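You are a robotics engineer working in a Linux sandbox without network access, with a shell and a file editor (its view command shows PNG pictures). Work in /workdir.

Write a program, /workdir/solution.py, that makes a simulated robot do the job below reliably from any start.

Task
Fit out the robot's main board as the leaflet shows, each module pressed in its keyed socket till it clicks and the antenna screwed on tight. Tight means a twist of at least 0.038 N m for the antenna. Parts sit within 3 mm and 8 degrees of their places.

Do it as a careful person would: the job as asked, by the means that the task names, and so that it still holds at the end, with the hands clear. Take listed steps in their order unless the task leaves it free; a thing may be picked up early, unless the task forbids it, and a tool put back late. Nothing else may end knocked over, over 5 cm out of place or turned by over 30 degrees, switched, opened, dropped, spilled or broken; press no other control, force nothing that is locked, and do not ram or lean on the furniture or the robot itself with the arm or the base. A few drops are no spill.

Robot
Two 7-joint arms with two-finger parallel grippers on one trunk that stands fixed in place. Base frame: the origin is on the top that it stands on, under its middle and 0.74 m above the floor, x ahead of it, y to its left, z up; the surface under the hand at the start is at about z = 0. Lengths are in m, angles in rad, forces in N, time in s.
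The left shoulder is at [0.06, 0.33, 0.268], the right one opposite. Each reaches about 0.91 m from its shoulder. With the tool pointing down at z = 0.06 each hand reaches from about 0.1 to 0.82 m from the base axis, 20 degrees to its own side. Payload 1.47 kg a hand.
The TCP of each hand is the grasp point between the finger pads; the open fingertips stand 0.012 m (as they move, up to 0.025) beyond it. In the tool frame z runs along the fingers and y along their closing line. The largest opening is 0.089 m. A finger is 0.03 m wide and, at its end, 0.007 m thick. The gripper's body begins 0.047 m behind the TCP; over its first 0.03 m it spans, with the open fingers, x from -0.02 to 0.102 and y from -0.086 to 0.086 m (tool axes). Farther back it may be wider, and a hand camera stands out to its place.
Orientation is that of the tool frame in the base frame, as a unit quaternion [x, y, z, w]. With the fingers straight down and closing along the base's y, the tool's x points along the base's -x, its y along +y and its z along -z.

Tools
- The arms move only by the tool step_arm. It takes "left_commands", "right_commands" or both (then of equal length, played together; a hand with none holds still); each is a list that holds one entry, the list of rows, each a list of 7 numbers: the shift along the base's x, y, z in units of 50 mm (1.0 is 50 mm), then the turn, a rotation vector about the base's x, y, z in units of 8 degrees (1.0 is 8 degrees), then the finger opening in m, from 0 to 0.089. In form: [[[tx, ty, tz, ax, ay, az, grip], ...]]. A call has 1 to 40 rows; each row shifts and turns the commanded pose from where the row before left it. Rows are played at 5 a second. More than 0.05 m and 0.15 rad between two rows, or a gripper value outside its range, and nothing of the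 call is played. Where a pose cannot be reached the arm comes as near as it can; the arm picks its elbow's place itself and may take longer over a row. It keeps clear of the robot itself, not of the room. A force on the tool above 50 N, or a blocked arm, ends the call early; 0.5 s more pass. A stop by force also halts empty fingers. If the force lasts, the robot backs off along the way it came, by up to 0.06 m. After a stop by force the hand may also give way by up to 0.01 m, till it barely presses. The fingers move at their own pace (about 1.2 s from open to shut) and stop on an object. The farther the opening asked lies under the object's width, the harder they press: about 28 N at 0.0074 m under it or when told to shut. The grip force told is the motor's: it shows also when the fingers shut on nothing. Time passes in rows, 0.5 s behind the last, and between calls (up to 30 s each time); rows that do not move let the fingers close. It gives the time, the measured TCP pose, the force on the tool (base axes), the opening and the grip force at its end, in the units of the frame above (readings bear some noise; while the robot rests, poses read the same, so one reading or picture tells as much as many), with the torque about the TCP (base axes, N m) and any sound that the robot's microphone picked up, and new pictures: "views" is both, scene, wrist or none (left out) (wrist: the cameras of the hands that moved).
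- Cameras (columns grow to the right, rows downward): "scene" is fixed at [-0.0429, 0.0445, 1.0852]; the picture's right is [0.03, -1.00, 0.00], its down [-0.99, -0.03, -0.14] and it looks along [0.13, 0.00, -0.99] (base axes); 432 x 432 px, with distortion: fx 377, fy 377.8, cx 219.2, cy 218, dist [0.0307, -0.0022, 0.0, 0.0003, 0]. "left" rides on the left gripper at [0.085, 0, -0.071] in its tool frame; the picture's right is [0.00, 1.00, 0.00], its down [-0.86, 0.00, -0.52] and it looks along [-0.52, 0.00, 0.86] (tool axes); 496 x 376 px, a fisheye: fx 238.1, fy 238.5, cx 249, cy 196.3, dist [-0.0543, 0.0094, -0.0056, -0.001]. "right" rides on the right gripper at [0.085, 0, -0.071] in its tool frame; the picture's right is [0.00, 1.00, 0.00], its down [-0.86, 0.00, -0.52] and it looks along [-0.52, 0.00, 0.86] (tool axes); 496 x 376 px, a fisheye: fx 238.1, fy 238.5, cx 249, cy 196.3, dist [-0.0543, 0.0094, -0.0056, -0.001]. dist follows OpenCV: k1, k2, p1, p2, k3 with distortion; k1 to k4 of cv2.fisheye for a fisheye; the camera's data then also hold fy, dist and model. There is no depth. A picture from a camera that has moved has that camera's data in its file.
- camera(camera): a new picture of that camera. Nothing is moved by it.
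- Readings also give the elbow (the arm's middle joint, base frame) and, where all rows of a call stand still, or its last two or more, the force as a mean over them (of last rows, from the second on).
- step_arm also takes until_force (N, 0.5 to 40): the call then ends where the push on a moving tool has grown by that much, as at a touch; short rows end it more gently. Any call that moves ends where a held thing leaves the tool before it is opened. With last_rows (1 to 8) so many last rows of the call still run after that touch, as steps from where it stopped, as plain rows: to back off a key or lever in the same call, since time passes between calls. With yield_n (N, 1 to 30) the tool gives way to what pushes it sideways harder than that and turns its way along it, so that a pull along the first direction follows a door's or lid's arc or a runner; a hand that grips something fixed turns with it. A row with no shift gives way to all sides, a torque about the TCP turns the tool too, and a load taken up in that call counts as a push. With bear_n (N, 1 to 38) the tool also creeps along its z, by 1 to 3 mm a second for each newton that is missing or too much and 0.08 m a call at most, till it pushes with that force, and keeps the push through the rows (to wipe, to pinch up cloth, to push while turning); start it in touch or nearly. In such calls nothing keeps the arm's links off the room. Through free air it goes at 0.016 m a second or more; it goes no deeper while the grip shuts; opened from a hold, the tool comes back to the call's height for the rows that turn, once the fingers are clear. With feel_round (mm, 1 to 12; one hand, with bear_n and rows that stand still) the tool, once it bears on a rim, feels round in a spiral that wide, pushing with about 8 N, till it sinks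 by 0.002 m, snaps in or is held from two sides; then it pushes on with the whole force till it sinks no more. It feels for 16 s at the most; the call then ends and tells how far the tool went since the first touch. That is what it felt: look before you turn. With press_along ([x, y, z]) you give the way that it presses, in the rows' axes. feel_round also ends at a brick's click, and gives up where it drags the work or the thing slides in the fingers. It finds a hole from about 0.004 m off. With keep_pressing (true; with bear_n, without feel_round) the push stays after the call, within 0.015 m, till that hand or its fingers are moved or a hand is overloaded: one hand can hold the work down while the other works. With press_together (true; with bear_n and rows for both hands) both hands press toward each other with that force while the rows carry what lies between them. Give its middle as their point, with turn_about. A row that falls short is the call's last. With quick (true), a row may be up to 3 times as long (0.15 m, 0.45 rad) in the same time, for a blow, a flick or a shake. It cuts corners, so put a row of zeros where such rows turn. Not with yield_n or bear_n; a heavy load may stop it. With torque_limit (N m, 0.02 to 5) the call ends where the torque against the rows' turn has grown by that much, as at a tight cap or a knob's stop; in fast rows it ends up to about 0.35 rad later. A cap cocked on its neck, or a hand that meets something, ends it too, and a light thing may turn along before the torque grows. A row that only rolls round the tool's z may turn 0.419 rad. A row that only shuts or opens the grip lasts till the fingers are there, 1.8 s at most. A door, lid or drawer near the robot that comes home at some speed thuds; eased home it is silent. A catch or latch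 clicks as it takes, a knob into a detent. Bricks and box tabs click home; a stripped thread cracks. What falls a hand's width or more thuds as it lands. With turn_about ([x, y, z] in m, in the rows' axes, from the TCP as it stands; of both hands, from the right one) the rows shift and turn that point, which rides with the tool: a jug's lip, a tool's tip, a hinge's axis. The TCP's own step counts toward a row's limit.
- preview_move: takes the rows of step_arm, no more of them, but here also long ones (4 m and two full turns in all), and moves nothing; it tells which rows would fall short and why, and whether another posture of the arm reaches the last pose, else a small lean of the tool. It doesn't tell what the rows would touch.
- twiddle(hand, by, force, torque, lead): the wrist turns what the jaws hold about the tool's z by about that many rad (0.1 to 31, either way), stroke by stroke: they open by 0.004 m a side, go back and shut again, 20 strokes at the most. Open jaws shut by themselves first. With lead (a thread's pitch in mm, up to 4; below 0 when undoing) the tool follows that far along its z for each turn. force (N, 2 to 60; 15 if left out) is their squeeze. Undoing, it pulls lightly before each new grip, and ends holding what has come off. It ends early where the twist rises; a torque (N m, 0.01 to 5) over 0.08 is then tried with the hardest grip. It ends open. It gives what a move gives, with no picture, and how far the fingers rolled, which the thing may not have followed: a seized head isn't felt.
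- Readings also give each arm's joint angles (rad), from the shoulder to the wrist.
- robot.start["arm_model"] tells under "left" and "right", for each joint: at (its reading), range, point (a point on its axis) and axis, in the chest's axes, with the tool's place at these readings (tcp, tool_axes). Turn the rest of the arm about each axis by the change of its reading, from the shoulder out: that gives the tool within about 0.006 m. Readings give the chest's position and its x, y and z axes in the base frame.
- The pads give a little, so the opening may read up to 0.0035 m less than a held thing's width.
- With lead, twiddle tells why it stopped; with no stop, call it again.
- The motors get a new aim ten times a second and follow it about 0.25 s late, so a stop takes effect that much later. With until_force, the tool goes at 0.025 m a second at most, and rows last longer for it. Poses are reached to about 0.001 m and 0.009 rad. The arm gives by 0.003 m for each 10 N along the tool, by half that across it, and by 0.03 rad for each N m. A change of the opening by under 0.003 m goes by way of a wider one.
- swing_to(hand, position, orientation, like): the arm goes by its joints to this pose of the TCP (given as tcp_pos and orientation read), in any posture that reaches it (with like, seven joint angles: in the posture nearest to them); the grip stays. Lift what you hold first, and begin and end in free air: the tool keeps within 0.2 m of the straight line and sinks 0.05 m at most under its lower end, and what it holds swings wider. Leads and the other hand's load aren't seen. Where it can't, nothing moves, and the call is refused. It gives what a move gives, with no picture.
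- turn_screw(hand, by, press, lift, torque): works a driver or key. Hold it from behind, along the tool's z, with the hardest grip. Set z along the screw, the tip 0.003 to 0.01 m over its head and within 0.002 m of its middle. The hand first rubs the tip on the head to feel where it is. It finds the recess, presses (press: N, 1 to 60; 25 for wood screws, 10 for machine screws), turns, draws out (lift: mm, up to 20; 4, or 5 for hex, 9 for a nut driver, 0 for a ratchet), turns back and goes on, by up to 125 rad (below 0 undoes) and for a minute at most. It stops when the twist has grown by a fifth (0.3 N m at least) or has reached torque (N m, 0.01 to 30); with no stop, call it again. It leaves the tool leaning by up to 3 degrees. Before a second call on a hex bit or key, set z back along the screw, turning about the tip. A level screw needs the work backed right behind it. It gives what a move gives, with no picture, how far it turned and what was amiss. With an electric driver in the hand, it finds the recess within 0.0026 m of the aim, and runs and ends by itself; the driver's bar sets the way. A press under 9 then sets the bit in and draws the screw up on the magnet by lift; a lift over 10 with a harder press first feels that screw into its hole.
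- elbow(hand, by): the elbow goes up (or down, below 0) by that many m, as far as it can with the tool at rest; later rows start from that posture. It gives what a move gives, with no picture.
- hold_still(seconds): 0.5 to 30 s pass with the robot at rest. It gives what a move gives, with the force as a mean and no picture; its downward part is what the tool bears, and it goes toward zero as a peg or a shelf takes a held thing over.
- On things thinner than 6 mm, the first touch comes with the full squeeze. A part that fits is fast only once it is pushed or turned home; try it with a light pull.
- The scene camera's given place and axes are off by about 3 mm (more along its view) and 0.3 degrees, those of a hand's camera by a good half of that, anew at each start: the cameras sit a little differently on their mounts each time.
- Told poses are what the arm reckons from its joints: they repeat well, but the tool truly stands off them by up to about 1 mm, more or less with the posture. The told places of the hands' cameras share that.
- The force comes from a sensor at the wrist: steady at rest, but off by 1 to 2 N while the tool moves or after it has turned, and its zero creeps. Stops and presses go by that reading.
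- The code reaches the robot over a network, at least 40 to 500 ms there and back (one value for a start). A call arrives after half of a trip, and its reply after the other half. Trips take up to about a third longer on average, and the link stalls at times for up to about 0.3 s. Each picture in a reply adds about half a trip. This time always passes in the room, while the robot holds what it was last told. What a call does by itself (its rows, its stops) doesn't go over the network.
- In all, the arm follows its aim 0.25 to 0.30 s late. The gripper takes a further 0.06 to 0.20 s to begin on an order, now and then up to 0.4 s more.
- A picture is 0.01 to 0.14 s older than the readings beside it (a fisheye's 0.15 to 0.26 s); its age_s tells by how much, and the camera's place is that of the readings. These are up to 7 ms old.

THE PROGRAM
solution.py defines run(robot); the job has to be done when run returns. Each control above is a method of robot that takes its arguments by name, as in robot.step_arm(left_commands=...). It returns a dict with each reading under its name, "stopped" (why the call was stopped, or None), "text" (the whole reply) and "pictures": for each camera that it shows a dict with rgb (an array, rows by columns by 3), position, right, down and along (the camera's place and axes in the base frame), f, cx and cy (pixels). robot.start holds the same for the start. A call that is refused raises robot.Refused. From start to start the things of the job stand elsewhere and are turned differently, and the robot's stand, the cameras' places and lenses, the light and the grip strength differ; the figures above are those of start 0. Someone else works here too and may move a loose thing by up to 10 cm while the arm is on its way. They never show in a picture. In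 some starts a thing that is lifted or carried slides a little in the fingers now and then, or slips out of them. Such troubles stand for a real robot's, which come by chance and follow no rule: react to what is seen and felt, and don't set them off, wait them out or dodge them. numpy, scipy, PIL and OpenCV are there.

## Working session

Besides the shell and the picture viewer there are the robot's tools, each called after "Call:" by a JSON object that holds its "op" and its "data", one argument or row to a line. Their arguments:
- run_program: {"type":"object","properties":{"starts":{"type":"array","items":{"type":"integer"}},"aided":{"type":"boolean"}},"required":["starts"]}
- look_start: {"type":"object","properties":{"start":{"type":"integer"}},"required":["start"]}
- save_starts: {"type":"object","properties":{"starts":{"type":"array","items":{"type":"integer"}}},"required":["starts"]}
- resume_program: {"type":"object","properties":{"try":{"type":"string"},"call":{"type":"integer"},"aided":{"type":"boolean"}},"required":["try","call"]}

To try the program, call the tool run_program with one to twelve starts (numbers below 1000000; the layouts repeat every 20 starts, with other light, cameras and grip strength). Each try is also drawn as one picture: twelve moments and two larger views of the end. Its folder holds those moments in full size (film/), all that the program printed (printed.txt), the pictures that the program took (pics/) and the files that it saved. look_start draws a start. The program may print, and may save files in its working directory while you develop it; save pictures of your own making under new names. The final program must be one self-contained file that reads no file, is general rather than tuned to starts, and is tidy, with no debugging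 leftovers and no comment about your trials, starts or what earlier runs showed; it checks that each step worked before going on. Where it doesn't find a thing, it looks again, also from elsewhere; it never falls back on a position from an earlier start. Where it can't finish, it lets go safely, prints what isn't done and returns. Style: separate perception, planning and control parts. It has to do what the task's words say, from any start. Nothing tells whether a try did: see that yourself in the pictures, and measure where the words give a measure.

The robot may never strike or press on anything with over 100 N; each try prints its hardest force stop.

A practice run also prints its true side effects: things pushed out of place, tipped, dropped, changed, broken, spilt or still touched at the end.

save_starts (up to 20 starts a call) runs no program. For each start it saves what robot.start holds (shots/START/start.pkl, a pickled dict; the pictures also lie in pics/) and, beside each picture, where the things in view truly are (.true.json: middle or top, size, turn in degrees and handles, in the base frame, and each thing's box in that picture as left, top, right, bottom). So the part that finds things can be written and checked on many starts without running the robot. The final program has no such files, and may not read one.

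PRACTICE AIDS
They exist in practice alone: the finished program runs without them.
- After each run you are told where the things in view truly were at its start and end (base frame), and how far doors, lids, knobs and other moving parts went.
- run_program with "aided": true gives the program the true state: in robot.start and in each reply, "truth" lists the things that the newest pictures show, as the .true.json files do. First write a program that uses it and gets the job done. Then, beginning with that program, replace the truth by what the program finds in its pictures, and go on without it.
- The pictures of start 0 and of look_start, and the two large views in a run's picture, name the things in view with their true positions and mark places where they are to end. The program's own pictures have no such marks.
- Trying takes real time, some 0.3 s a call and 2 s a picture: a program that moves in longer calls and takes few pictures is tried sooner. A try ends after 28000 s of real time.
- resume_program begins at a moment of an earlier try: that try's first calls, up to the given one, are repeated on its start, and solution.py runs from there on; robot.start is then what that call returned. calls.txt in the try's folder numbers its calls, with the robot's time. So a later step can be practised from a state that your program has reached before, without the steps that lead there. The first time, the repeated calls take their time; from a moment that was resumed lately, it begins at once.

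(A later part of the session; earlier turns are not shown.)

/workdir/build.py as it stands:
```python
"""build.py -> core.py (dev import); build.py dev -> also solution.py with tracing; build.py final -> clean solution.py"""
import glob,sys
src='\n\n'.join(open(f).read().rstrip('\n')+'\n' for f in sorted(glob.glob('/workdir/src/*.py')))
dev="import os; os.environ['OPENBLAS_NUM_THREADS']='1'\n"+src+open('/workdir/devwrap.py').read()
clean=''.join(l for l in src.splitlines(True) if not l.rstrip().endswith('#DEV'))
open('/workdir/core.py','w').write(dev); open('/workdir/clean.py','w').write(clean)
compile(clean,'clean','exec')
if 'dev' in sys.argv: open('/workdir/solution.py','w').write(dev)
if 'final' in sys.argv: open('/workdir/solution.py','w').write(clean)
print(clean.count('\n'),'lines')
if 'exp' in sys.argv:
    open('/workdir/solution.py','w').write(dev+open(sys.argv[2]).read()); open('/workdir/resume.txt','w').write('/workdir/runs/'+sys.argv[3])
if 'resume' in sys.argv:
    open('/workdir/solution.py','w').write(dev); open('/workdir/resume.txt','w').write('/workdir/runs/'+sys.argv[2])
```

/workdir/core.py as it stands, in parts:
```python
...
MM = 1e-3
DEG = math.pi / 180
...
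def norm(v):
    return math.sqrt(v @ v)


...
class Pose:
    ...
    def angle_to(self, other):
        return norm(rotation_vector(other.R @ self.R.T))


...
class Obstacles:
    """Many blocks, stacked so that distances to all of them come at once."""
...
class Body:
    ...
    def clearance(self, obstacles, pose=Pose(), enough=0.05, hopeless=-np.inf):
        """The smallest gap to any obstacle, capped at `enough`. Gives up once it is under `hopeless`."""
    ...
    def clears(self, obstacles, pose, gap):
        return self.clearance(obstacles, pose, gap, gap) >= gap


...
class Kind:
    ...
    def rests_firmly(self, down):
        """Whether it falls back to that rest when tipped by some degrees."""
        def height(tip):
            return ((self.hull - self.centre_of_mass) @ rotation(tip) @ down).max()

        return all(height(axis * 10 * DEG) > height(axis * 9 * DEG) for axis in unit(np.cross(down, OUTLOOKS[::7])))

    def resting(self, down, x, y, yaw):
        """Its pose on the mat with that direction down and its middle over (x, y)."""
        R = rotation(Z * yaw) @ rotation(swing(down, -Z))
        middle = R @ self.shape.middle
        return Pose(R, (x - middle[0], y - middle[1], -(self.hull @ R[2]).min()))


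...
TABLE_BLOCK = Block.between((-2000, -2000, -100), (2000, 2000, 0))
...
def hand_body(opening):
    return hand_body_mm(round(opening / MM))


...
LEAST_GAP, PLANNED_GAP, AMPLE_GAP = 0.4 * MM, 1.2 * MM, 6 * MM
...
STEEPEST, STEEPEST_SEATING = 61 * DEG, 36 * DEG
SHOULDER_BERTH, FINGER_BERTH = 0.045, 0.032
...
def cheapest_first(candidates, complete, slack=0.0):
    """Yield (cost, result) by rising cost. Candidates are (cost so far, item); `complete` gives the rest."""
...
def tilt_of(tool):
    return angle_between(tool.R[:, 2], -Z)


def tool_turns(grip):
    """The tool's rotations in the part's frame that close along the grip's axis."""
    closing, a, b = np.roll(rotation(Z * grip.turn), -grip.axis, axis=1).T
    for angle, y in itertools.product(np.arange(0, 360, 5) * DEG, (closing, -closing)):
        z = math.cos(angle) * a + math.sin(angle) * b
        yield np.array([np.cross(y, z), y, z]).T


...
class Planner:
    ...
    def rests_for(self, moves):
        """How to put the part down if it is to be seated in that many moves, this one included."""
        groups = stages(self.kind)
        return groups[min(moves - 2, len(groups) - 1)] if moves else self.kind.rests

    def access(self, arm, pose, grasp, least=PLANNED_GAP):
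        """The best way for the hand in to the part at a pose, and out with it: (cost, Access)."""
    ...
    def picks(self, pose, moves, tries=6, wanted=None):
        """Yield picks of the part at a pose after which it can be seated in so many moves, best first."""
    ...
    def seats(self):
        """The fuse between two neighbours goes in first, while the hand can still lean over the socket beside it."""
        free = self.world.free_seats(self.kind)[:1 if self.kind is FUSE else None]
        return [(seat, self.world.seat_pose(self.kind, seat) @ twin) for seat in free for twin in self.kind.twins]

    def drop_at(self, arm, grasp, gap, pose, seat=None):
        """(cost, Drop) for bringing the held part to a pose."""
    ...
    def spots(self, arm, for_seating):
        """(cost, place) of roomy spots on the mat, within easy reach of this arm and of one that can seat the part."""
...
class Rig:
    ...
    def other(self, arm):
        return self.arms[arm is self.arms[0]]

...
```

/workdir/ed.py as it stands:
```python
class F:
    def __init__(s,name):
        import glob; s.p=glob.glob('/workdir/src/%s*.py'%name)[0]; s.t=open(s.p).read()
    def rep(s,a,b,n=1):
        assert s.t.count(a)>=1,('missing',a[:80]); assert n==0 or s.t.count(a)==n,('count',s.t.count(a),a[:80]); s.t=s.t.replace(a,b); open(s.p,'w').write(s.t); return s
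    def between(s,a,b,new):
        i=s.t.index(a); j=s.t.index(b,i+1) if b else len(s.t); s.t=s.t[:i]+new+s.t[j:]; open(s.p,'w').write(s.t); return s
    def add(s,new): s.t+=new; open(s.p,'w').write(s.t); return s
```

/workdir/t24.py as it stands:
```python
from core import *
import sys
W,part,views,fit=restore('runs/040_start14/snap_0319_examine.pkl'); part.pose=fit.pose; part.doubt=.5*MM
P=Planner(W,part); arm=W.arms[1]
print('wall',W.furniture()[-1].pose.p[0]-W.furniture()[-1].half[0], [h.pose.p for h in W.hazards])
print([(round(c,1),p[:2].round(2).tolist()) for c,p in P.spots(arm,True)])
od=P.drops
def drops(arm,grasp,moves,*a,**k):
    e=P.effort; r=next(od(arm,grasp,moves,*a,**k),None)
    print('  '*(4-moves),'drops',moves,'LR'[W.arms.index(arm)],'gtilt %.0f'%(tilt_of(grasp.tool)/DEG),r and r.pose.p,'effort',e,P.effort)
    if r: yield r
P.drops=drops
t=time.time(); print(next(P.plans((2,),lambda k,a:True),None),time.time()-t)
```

```bash
cd /workdir; cp -r src src_bak_1535; python3 - <<'E'
from ed import F
f=F('55')
f.rep("""        for grip in self.kind.grips:
            for R, goal in itertools.product(tool_turns(grip), goals if grip.seats or moves > 1 else []):
                tilts = np.arccos(np.clip([-pose.R[2] @ R[:, 2], -goal.R[2] @ R[:, 2]], -1, 1))
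                if tilts[0] < STEEPEST and tilts[1] < (STEEPEST_SEATING - 5 * DEG if moves == 1 else STEEPEST):
                    cost = 0.8 * (tilts ** 2).sum() + (moves == 1) * 5 * tilts[1] + 0.3 * (not grip.seats)
                    candidates += [(cost + 0.3 * (arm is not self.at_hand), (arm, grip, R, goal)) for arm in self.world.arms]
""","""        for grip, goal in itertools.product(self.kind.grips, goals):
            if moves == 1 and not grip.seats or not grip.tips and pose.R[2] @ goal.R[2] < 0.9:
                continue
            for R in tool_turns(grip):
                tilts = np.arccos(np.clip([-pose.R[2] @ R[:, 2], -goal.R[2] @ R[:, 2]], -1, 1))
                if tilts[0] < STEEPEST and tilts[1] < (STEEPEST_SEATING - 5 * DEG if moves == 1 else STEEPEST):
                    cost = (0.8 * (tilts ** 2).sum() + (moves == 1) * 5 * tilts[1]
                            + 0.3 * (not grip.seats) + 3 * (not grip.tips))
                    candidates += [(cost + 0.3 * (arm is not self.at_hand), (arm, grip, R, goal))
                                   for arm in self.world.arms]
""")
f.between("    def drops(self, arm","    @functools.lru_cache(maxsize=8)",'''    def drops(self, arm, grasp, moves, gap=PLANNED_GAP):
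        """Yield drops of the held part after which it can be seated in time, best first.
        With 0 moves, any drop will do that brings it somewhere else."""
        if moves == 1:
            if grasp.grip.seats and tilt_of(grasp.tool) < STEEPEST_SEATING:
                options = cheapest_first([(0.0, choice) for choice in self.seats()],
                                         lambda choice: self.drop_at(arm, grasp, gap, choice[1], choice[0]))
                yield from (drop for _, drop in options)
            return
        tried = []

        def fresh(pose):
            """Each spot gets three tries, with the part turned differently."""
            there = [other for other in tried if norm(other.p - pose.p) < 0.045]
            return len(there) < 3 and all(other.angle_to(pose) > 50 * DEG for other in there)

        def complete(pose):
            return self.drop_at(arm, grasp, gap, pose) if fresh(pose) else (math.inf, None)

        for _, drop in cheapest_first(self.layings(arm, grasp, moves, gap), complete, slack=0.5):
            if fresh(drop.pose) and self.effort < MOST_EFFORT:
                tried.append(drop.pose)
                if not moves or next(self.picks(drop.pose, moves - 1, tries=2), None):
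                    yield drop

    def layings(self, arm, grasp, moves, gap):
        """Yield (cost, pose) for the ways to lay the held part on the mat. A weak grip is not to go far."""
        here = self.part.middle * (1, 1, 0)
        for down in self.rests_for(moves):
            tool = self.kind.resting(down, 0, 0, 0) @ grasp.tool
            if tilt_of(tool) > STEEPEST + 5 * DEG or not hand_body(grasp.grip.width).clears(TABLE_TOP, tool, gap):
                continue
            wobble = 0.0 if moves or self.kind.rests_firmly(down) else 2.0
            for (cost, spot), yaw in itertools.product(self.spots(arm, moves == 2), np.arange(0, 360, 30) * DEG):
                pose = self.kind.resting(down, *spot[:2], yaw)
                way = 0.0 if grasp.grip.tips else 10 * norm(spot - here) + pose.angle_to(self.part.pose)
                if moves or norm(spot - here) > 0.05:
                    yield cost + wobble + way + tilt_of(tool), pose

''')
f.rep("self.effort < 40000","self.effort < MOST_EFFORT")
f.rep("SHOULDER_BERTH, FINGER_BERTH = 0.045, 0.032\n","SHOULDER_BERTH, FINGER_BERTH = 0.045, 0.032\nMOST_EFFORT = 40000\nTABLE_TOP = Obstacles([TABLE_BLOCK])\n")
f.rep("hand.clearance(Obstacles([TABLE_BLOCK]), access.tool)","hand.clearance(TABLE_TOP, access.tool)")
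g=F('80')
g.rep("if height >= 3 * MM and not arm.held.doubtful:","if height > 7.5 * MM and not arm.held.doubtful:")
E
python3 build.py; timeout 300 python3 t24.py; cat t23.py; ls runs | tail -30
```

```text
2797 lines
wall 0.7894259345798009 [array([ 0.46  , -0.314 ,  0.0145])]
[(2.7, [0.58, -0.32]), (3.2, [0.36, -0.26]), (3.3, [0.58, -0.26]), (3.4, [0.34, -0.32]), (3.7, [0.44, -0.24]), (3.7, [0.52, -0.24]), (3.8, [0.52, -0.36]), (3.9, [0.64, -0.32])]
       drops 1 L gtilt 30 [0.269  0.1861 0.0273] effort 942 952
     drops 2 R gtilt 135 [ 0.333  -0.3322  0.0145] effort 131 952
Pick(arm=<core.Kinematics object at 0x7f447fd711d0>, grasp=Grasp(tool=<core.Pose object at 0x7f44699a4ef0>, grip=Grip(axis=1, low=(-14.5, -4, 6), high=(14.5, 4, 28), turn=0.0, seats=True, tips=True)), access=Access(tool=<core.Pose object at 0x7f44699a6750>, opening=0.022, way_out=array([ 0.    , -0.    ,  0.0319])), moves=2) 0.8187832832336426
from core import *
import sys,glob
for a in sys.argv[1:]:
    r,n=a.split(':'); f=[f for f in sorted(glob.glob('runs/%s/ck_*'%r)) if int(f[-8:-4])<=int(n)][-1]
    job,_,T=restore(f); W=job.world; part=W.loose(job.step)[0]
    for k in W.arms: k.barred=[]
    for p in W.parts: p.misses=[]
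    def adm(k,a): return hand_body(a.opening).clearance(W.shoulders,a.tool)>0.005
    t=time.time()
    for pick in itertools.islice(Planner(W,part).plans((1,2,3,4),adm),5):
        a_=pick.access; tl=a_.tool; g=pick.grasp
        fg=Body(hand_body(a_.opening).groups[:12])
        print(f[5:],part.kind.name,'LR'[W.arms.index(pick.arm)],pick.moves,'axis',g.grip.axis,'tilt %.0f az %.0f'%(tilt_of(tl)/DEG,math.atan2(-tl.R[1,2],-tl.R[0,2])/DEG),tl.p,a_.opening,'berth %.0f'%(fg.clearance(W.shoulders,tl,.1)/MM),'t %.1f'%(time.time()-t))
    print('end t %.1f'%(time.time()-t))
032_start2
033_start1
033_start10
033_start11
033_start13
033_start16
033_start2
033_start4
033_start7
034_start13
035_start13
036_start10
036_start13
036_start14
036_start16
036_start17
036_start2
036_start3
036_start8
037_start2
038_start18
038_start19
038_start20
038_start22
038_start33
038_start34
038_start36
038_start37
039_start33
040_start14
```

```bash
cd /workdir; cat src/10_geometry.py src/28_colours.py src/30_camera.py
```

```text
# ======================================================================================
# Geometry
# ======================================================================================

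MM = 1e-3
DEG = math.pi / 180
X, Y, Z = np.eye(3)
POINTING_DOWN = np.diag([-1.0, 1.0, -1.0])


def norm(v):
    return math.sqrt(v @ v)


def unit(v):
    v = np.asarray(v, float)
    return v / (np.linalg.norm(v, axis=-1, keepdims=True) + 1e-12)


def wrap(angle):
    return (angle + math.pi) % (2 * math.pi) - math.pi


def rotation(vector):
    return cv2.Rodrigues(np.asarray(vector, float))[0]


def rotation_vector(R):
    sine = np.array([R[2, 1] - R[1, 2], R[0, 2] - R[2, 0], R[1, 0] - R[0, 1]]) / 2
    angle = math.atan2(norm(sine), (np.trace(R) - 1) / 2)
    if angle > 3.0:
        return cv2.Rodrigues(R)[0].ravel()
    return unit(sine) * angle


def swing(a, b):
    """The shortest turn, as a rotation vector, that takes direction a to direction b."""
    axis = np.cross(a, b)
    if norm(axis) < 1e-9:
        return np.zeros(3) if a @ b > 0 else unit(np.cross(a, X if abs(a[0]) < 0.9 else Y)) * math.pi
    return unit(axis) * math.atan2(norm(axis), a @ b)


def angle_between(a, b):
    return math.acos(np.clip(unit(a) @ unit(b), -1, 1))


class Pose:
    """A rigid motion. Call it on points; chain poses with @."""

    def __init__(self, R=None, p=(0, 0, 0)):
        self.R = np.eye(3) if R is None else np.asarray(R, float)
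        self.p = np.asarray(p, float)

    @staticmethod
    def flat(x, y, yaw, z=0.0):
        return Pose(rotation(Z * yaw), (x, y, z))

    @staticmethod
    def from_reading(position, quaternion):
        q = unit(quaternion)
        return Pose(rotation(unit(q[:3]) * 2 * math.atan2(norm(q[:3]), q[3])), position)

    def __call__(self, points):
        return np.asarray(points) @ self.R.T + self.p

    def __matmul__(self, other):
        return Pose(self.R @ other.R, self(other.p))

    @property
    def inverse(self):
        return Pose(self.R.T, -self.p @ self.R)

    @property
    def yaw(self):
        return math.atan2(self.R[1, 0] - self.R[0, 1], self.R[0, 0] + self.R[1, 1])

    @property
    def quaternion(self):
        vector = rotation_vector(self.R)
        return np.r_[unit(vector) * math.sin(norm(vector) / 2), math.cos(norm(vector) / 2)]

    def shifted(self, shift):
        return Pose(self.R, self.p + shift)

    def turned(self, vector, about):
        R = rotation(vector)
        return Pose(R @ self.R, about + R @ (self.p - about))

    def angle_to(self, other):
        return norm(rotation_vector(other.R @ self.R.T))


def tool_rotation(yaw, lean=(0, 0, 0)):
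    """The tool turned by yaw about the vertical, then leant by a level rotation vector."""
    return rotation(lean) @ rotation(Z * yaw) @ POINTING_DOWN


def yaw_and_lean(R):
    lean = swing(-Z, R[:, 2])
    return Pose(rotation(-lean) @ R @ POINTING_DOWN).yaw, lean


class Block:
    """An obstacle: a box whose edges along its z are rounded, up to a full cylinder."""

    def __init__(self, pose, half, rounding=0.0):
        self.pose, self.half, self.rounding = pose, np.asarray(half, float), rounding

    @staticmethod
    def between(low, high, rounding=0.0):
        low, high = np.array(low) * MM, np.array(high) * MM
        return Block(Pose(p=(low + high) / 2), (high - low) / 2, rounding * MM)

    @staticmethod
    def rod(a, b, radius):
        a, b = np.asarray(a, float), np.asarray(b, float)
        pose = Pose(rotation(swing(Z, unit(b - a))), (a + b) / 2)
        return Block(pose, (radius, radius, norm(b - a) / 2), radius)

    def placed(self, pose):
        return Block(pose @ self.pose, self.half, self.rounding)


class Obstacles:
    """Many blocks, stacked so that distances to all of them come at once."""

    def __init__(self, blocks):
        self.blocks = list(blocks)
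        self.R = np.array([block.pose.R for block in self.blocks])
        self.p = np.array([block.pose.p for block in self.blocks])[:, None]
        self.half = np.array([block.half for block in self.blocks])[:, None]
        self.rounding = np.array([block.rounding for block in self.blocks])[:, None]

    def distances(self, points, which=slice(None)):
        """Signed distances, by block and point."""
        over = np.abs((np.reshape(points, (-1, 3)) - self.p[which]) @ self.R[which]) - self.half[which]
        rounding = self.rounding[which]
        x, y, z = over[..., 0] + rounding, over[..., 1] + rounding, over[..., 2]
        side = np.hypot(np.maximum(x, 0), np.maximum(y, 0)) + np.minimum(np.maximum(x, y), 0) - rounding
        return np.hypot(np.maximum(side, 0), np.maximum(z, 0)) + np.minimum(np.maximum(side, z), 0)


class Body:
    """A moving body in collision checks: groups of small spheres, each (centres, radius)."""

    def __init__(self, groups):
        self.groups = [(np.reshape(points, (-1, 3)), radius) for points, radius in groups]
        self.middles = np.array([points.mean(axis=0) for points, _ in self.groups])
        self.reaches = np.array([np.linalg.norm(points - middle, axis=1).max() + radius
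                                 for (points, radius), middle in zip(self.groups, self.middles)])

    @staticmethod
    def box(low, high, spacing, radius=0.0):
        """Spheres on the surface of a box given in mm."""
        low, high = np.array(low, float) + radius, np.array(high, float) - radius
        axes = [np.linspace(a, b, math.ceil(abs(b - a) / spacing) + 1) for a, b in zip(low, high)]
        points = np.array(list(itertools.product(*axes)))
        outer = (np.isclose(points, low) | np.isclose(points, high)).any(axis=1)
        return Body([(points[outer] * MM, radius * MM)])

    def __add__(self, other):
        return Body(self.groups + other.groups)

    def placed(self, pose):
        return Body([(pose(points), radius) for points, radius in self.groups])

    def clearance(self, obstacles, pose=Pose(), enough=0.05, hopeless=-np.inf):
        """The smallest gap to any obstacle, capped at `enough`. Gives up once it is under `hopeless`."""
        bounds = obstacles.distances(pose(self.middles)) - self.reaches
        gap = enough
        for group in np.argsort(bounds.min(axis=0)):
            near = np.flatnonzero(bounds[:, group] < gap)
            if not len(near) or gap < hopeless:
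                break
            points, radius = self.groups[group]
            gap = min(gap, float(obstacles.distances(pose(points), near).min()) - radius)
        return gap

    def clears(self, obstacles, pose, gap):
        return self.clearance(obstacles, pose, gap, gap) >= gap
# A face may lie in shadow or mirror a lamp: how often, the share of light left, the glare added.
# Unknown things are told apart best by their usual colours; known ones are followed in any light.
USUAL_LIGHT = ((0.9, 1.0, 0), (0.08, 0.6, 0), (0.02, 0.35, 0))
ANY_LIGHT = ((0.55, 1.0, 0), (0.17, 0.6, 0), (0.16, 0.33, 0), (0.06, 0.8, 22), (0.045, 0.6, 50), (0.015, 0.7, 90))
MATT = (MAT, FOAM, PAPER)

# How each colour looks once the picture is balanced on the mat: a mixture of bell curves, each
# given as its share, its middle (red, green, blue) and its spread in lightness, red and blue tint.
MAT_RGB = np.array([60.0, 77.0, 95.0])
LAMP_RGB = np.array([1.0, 0.9, 0.78])
PALETTE = {
    MAT: [(0.64, (59, 75, 93), (0.20, 0.042, 0.035)), (0.35, (59, 75, 93), (0.20, 0.042, 0.035)),
          (0.02, (45, 51, 59), (0.37, 0.061, 0.046))],
    WOOD: [(0.48, (128, 88, 49), (0.29, 0.047, 0.049)), (0.42, (145, 105, 64), (0.27, 0.043, 0.061)),
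           (0.09, (97, 81, 63), (0.53, 0.076, 0.110))],
    FOAM: [(0.88, (128, 115, 102), (0.22, 0.035, 0.034)), (0.06, (59, 44, 30), (0.40, 0.064, 0.092)),
           (0.06, (64, 54, 45), (0.37, 0.044, 0.046))],
    BOARD: [(0.42, (37, 54, 28), (0.24, 0.091, 0.071)), (0.34, (53, 62, 38), (0.29, 0.097, 0.078)),
            (0.14, (29, 53, 23), (0.23, 0.103, 0.074)), (0.11, (121, 121, 97), (0.40, 0.069, 0.083))],
    PAPER: [(0.76, (189, 166, 143), (0.21, 0.037, 0.034)), (0.16, (66, 60, 38), (0.42, 0.246, 0.100)),
            (0.07, (111, 93, 71), (0.27, 0.090, 0.066))],
    WHITE: [(0.83, (142, 126, 107), (0.38, 0.043, 0.045)), (0.12, (70, 57, 44), (0.32, 0.094, 0.062)),
            (0.05, (75, 71, 68), (0.34, 0.050, 0.065))],
    BLACK: [(0.62, (25, 21, 17), (0.35, 0.068, 0.087)), (0.23, (14, 14, 14), (0.35, 0.091, 0.122)),
            (0.15, (11, 14, 9), (0.33, 0.299, 0.144))],
    GREEN: [(0.29, (34, 54, 31), (0.39, 0.194, 0.196)), (0.26, (32, 67, 30), (0.27, 0.128, 0.097)),
            (0.26, (7, 41, 19), (0.22, 0.158, 0.119)), (0.19, (9, 36, 21), (0.23, 0.134, 0.098))],
    LIME: [(0.31, (37, 115, 40), (0.18, 0.108, 0.061)), (0.27, (45, 111, 44), (0.19, 0.086, 0.072)),
           (0.25, (16, 63, 26), (0.30, 0.133, 0.157)), (0.18, (35, 76, 43), (0.46, 0.167, 0.210))],
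    ORANGE: [(0.55, (160, 62, 17), (0.26, 0.047, 0.122)), (0.26, (121, 50, 21), (0.42, 0.054, 0.108)),
             (0.19, (134, 65, 39), (0.42, 0.069, 0.147))],
    PURPLE: [(0.50, (81, 41, 88), (0.21, 0.057, 0.063)), (0.37, (77, 33, 87), (0.22, 0.050, 0.063)),
             (0.13, (90, 54, 94), (0.27, 0.072, 0.086))],
    RED: [(0.71, (119, 32, 28), (0.26, 0.135, 0.053)), (0.18, (136, 54, 28), (0.26, 0.173, 0.135)),
          (0.10, (131, 57, 51), (0.24, 0.161, 0.071))],
    BLUE: [(0.40, (24, 37, 72), (0.34, 0.091, 0.062)), (0.35, (17, 35, 78), (0.27, 0.078, 0.058)),
           (0.26, (39, 48, 82), (0.34, 0.071, 0.085))],
    METAL: [(0.72, (111, 97, 77), (0.26, 0.041, 0.052)), (0.18, (136, 128, 113), (0.52, 0.046, 0.059)),
            (0.10, (38, 44, 45), (0.22, 0.065, 0.061))],
    FINS: [(0.63, (79, 71, 60), (0.49, 0.052, 0.065)), (0.29, (37, 40, 40), (0.47, 0.074, 0.079)),
           (0.08, (30, 24, 16), (0.50, 0.063, 0.077))],
    GOLD: [(0.76, (151, 96, 24), (0.28, 0.056, 0.145)), (0.24, (181, 131, 53), (0.29, 0.068, 0.183))],
    LABEL: [(0.85, (124, 109, 91), (0.26, 0.039, 0.041)), (0.15, (96, 81, 63), (0.22, 0.039, 0.053))],
    PRINT: [(0.57, (131, 54, 18), (0.32, 0.066, 0.135)), (0.43, (136, 65, 33), (0.25, 0.068, 0.086))],
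    FINGER: [(0.89, (26, 23, 20), (0.23, 0.049, 0.060)), (0.11, (19, 19, 19), (0.24, 0.058, 0.060))],
}
# ======================================================================================
# Perception: pictures and colours
# ======================================================================================

FIELD_OF_VIEW = 1.09
TINT_LOW, TINT_STEP, TINT_COUNT = np.array([2.3, -1.3, -1.5]), np.array([0.11, 0.036, 0.036]), (31, 82, 76)
STRAY_SHARE = 0.04


def tints(rgb):
    """Colours as lightness, red tint and blue tint: shade changes little but the first."""
    logs = np.log(np.asarray(rgb, np.float32) + 10)
    return logs @ np.array([[1 / 3, 1, 0], [1 / 3, -1, -1], [1 / 3, 0, 1]], np.float32)


@functools.lru_cache(maxsize=None)
def colour_odds(light=USUAL_LIGHT):
    """By tint cell and colour: the log odds for that colour against any colour."""
    steps = [low + step * np.arange(count) for low, step, count in zip(TINT_LOW, TINT_STEP, TINT_COUNT)]
    density = np.zeros((*TINT_COUNT, UNKNOWN))
    for colour, mixture in PALETTE.items():
        lightings = [lighting for lighting in light if colour not in MATT or not lighting[2]]
        for (share, rgb, spread), (chance, shade, glare) in itertools.product(mixture, lightings):
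            lit = shade * np.array(rgb) + glare * LAMP_RGB
            bells = [np.exp(-((values - middle) / width) ** 2 / 2) / width
                     for values, middle, width in zip(steps, tints(lit), np.multiply(spread, 1 + 0.4 * (1 - shade)))]
            density[..., colour] += share * chance * np.einsum('i,j,k->ijk', *bells)
    density = density.reshape(-1, UNKNOWN)
    odds = density / (density.mean(axis=1, keepdims=True) + 0.02)
    return np.c_[np.log(STRAY_SHARE + (1 - STRAY_SHARE) * odds), np.zeros(len(odds))].astype(np.float32)


def balanced(rgb):
    """The picture with light and colour cast evened out, so that the mat has its usual blue."""
    rgb = cv2.GaussianBlur(rgb.astype(np.float32), (0, 0), 0.6)
    some = rgb[::3, ::3].reshape(-1, 3)
    _, red, blue = tints(some).T
    mat = (red < -0.08) & (red > -0.45) & (blue > 0.06) & (blue < 0.38)
    return rgb * (MAT_RGB / np.median(some[mat], axis=0)).astype(np.float32) if mat.mean() > 0.02 else rgb


class Lens:
    """A fisheye lens: the ray of each pixel, and the pixel of each ray."""

    def __init__(self, size, focal, centre, distortion):
        self.size, self.focal, self.centre, self.distortion = size, focal, centre, distortion
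        angles = np.linspace(0.001, 1.4, 400)
        bent = angles * np.polyval((*distortion[::-1], 1), angles ** 2)
        self.stretch = np.polyfit(np.cos(angles), bent / np.sin(angles), 5).tolist()
        rows, columns = np.indices(size)
        right, down = (columns - centre[0]) / focal[0], (rows - centre[1]) / focal[1]
        aside = np.hypot(right, down) + 1e-9
        angle = np.interp(aside, bent, angles)
        self.rays = np.stack([right / aside * np.sin(angle), down / aside * np.sin(angle), np.cos(angle)], axis=-1)
        self.blind = angle > FIELD_OF_VIEW

    def project(self, x, y, z):
        """Column, row and distance of points in the camera's frame."""
        distance = np.sqrt(x * x + y * y + z * z)
        cosine, scale = np.maximum(z / distance, 0.17), self.stretch[0]
        for term in self.stretch[1:]:
            scale = scale * cosine + term
        scale = np.where(z > 0, scale / distance, 1e4)
        return x * scale * self.focal[0] + self.centre[0], y * scale * self.focal[1] + self.centre[1], distance


lens_of = functools.lru_cache(maxsize=None)(Lens)


class View:
    """A hand camera's picture, with where it was taken from."""

    def __init__(self, picture, opening, mount_error=np.zeros(3)):
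        u, _, vt = np.linalg.svd(np.array([picture['right'], picture['down'], picture['along']], float).T)
        told = Pose(u @ vt, picture['position'])
        self.tool = told @ CAMERA_MOUNT.inverse
        self.camera = told.shifted(self.tool.R @ mount_error)
        self.opening = opening
        self.raw = picture['rgb']
        self.lens = lens_of(self.raw.shape[:2], (float(picture['f']), float(picture['fy'])),
                            (float(picture['cx']), float(picture['cy'])), tuple(picture['dist']))

    def rgb(self):
        return balanced(self.raw)

    def cells(self):
        """Each pixel's row in the table of colour odds."""
        steps = np.rint((tints(self.rgb) - TINT_LOW) / TINT_STEP).astype(int)
        return np.ravel_multi_index(np.moveaxis(steps, -1, 0), TINT_COUNT, mode='clip').astype(np.int32)

    @property
    def hand(self):
        return [(shape, self.tool) for shape in finger_shapes(round(self.opening, 4))]

    def project(self, points):
        return self.lens.project(*np.moveaxis((points - self.camera.p) @ self.camera.R, -1, 0))


def render(camera, rays, things):
    """The depth and colour that rays in the camera's frame meet among (shape, pose) pairs."""
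    depth, colour = np.full(len(rays), 10.0), np.full(len(rays), UNKNOWN)
    for shape, pose in things:
        local = pose.inverse @ camera
        near = rays_near(np.zeros(3), rays, local.inverse(shape.middle), shape.reach)
        if len(near):
            found, seen, _ = shape.cast(local.p, rays[near] @ local.R.T)
            first = found < depth[near]
            depth[near[first]], colour[near[first]] = found[first], seen[first]
    return depth, colour


class Sighting:
    """The part of a view around some spot, and what would be seen there with nothing on the spot."""

    def __init__(self, view, things, spot=None, reach=0.0, light=USUAL_LIGHT):
        self.view, self.shift, self.odds = view, np.zeros(3), colour_odds(light)
        height, width = view.lens.size
        self.left, self.top, right, bottom = 0, 0, width, height
        if spot is not None and norm(spot - view.camera.p) > 1.3 * reach:
            columns, rows, _ = view.project(spot + reach * OUTLOOKS)
            self.left, right = np.clip([columns.min(), columns.max() + 2], (0, 2), (width - 2, width)).astype(int)
            self.top, bottom = np.clip([rows.min(), rows.max() + 2], (0, 2), (height - 2, height)).astype(int)
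        window = np.s_[self.top:bottom, self.left:right]
        self.rays, self.cells = view.lens.rays[window], view.cells[window]
        depth, colour = render(view.camera, self.rays.reshape(-1, 3), things)
        self.depth, self.colour = depth.reshape(self.cells.shape).astype(np.float32), colour.reshape(self.cells.shape)
        self.depth[view.lens.blind[window]] = self.depth[[0, -1]] = self.depth[:, [0, -1]] = 0
        padded, (height, width) = np.pad(self.colour, 2, mode='edge'), self.cells.shape
        self.expected = np.max([self.odds[self.cells, padded[row:row + height, column:column + width]]
                                for row, column in ((2, 2), (0, 2), (4, 2), (2, 0), (2, 4))], axis=0)

    @property
    def camera(self):
        return self.view.camera.shifted(-self.shift)

    def pixels(self, columns, rows):
        """Flat indices into the window; points outside of it land on its blind rim."""
        height, width = self.cells.shape
        return (np.clip(rows + (0.5 - self.top), 0, height - 1).astype(np.int32) * width
                + np.clip(columns + (0.5 - self.left), 0, width - 1).astype(np.int32))

    def gain(self, pixels, colours):
        """How much better these colours explain these pixels than what was expected there."""
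        return self.odds.take(self.cells.take(pixels) * (UNKNOWN + 1) + colours) - self.expected.take(pixels)

    def cover(self, shape, pose):
        """The pixels in which the shape would show, and its colour in each."""
        local = pose.inverse @ self.camera
        depth, colour, _ = shape.cast(local.p, self.rays.reshape(-1, 3) @ local.R.T)
        pixels = np.flatnonzero(depth < self.depth.ravel() + MM)
        return pixels, colour[pixels]
```

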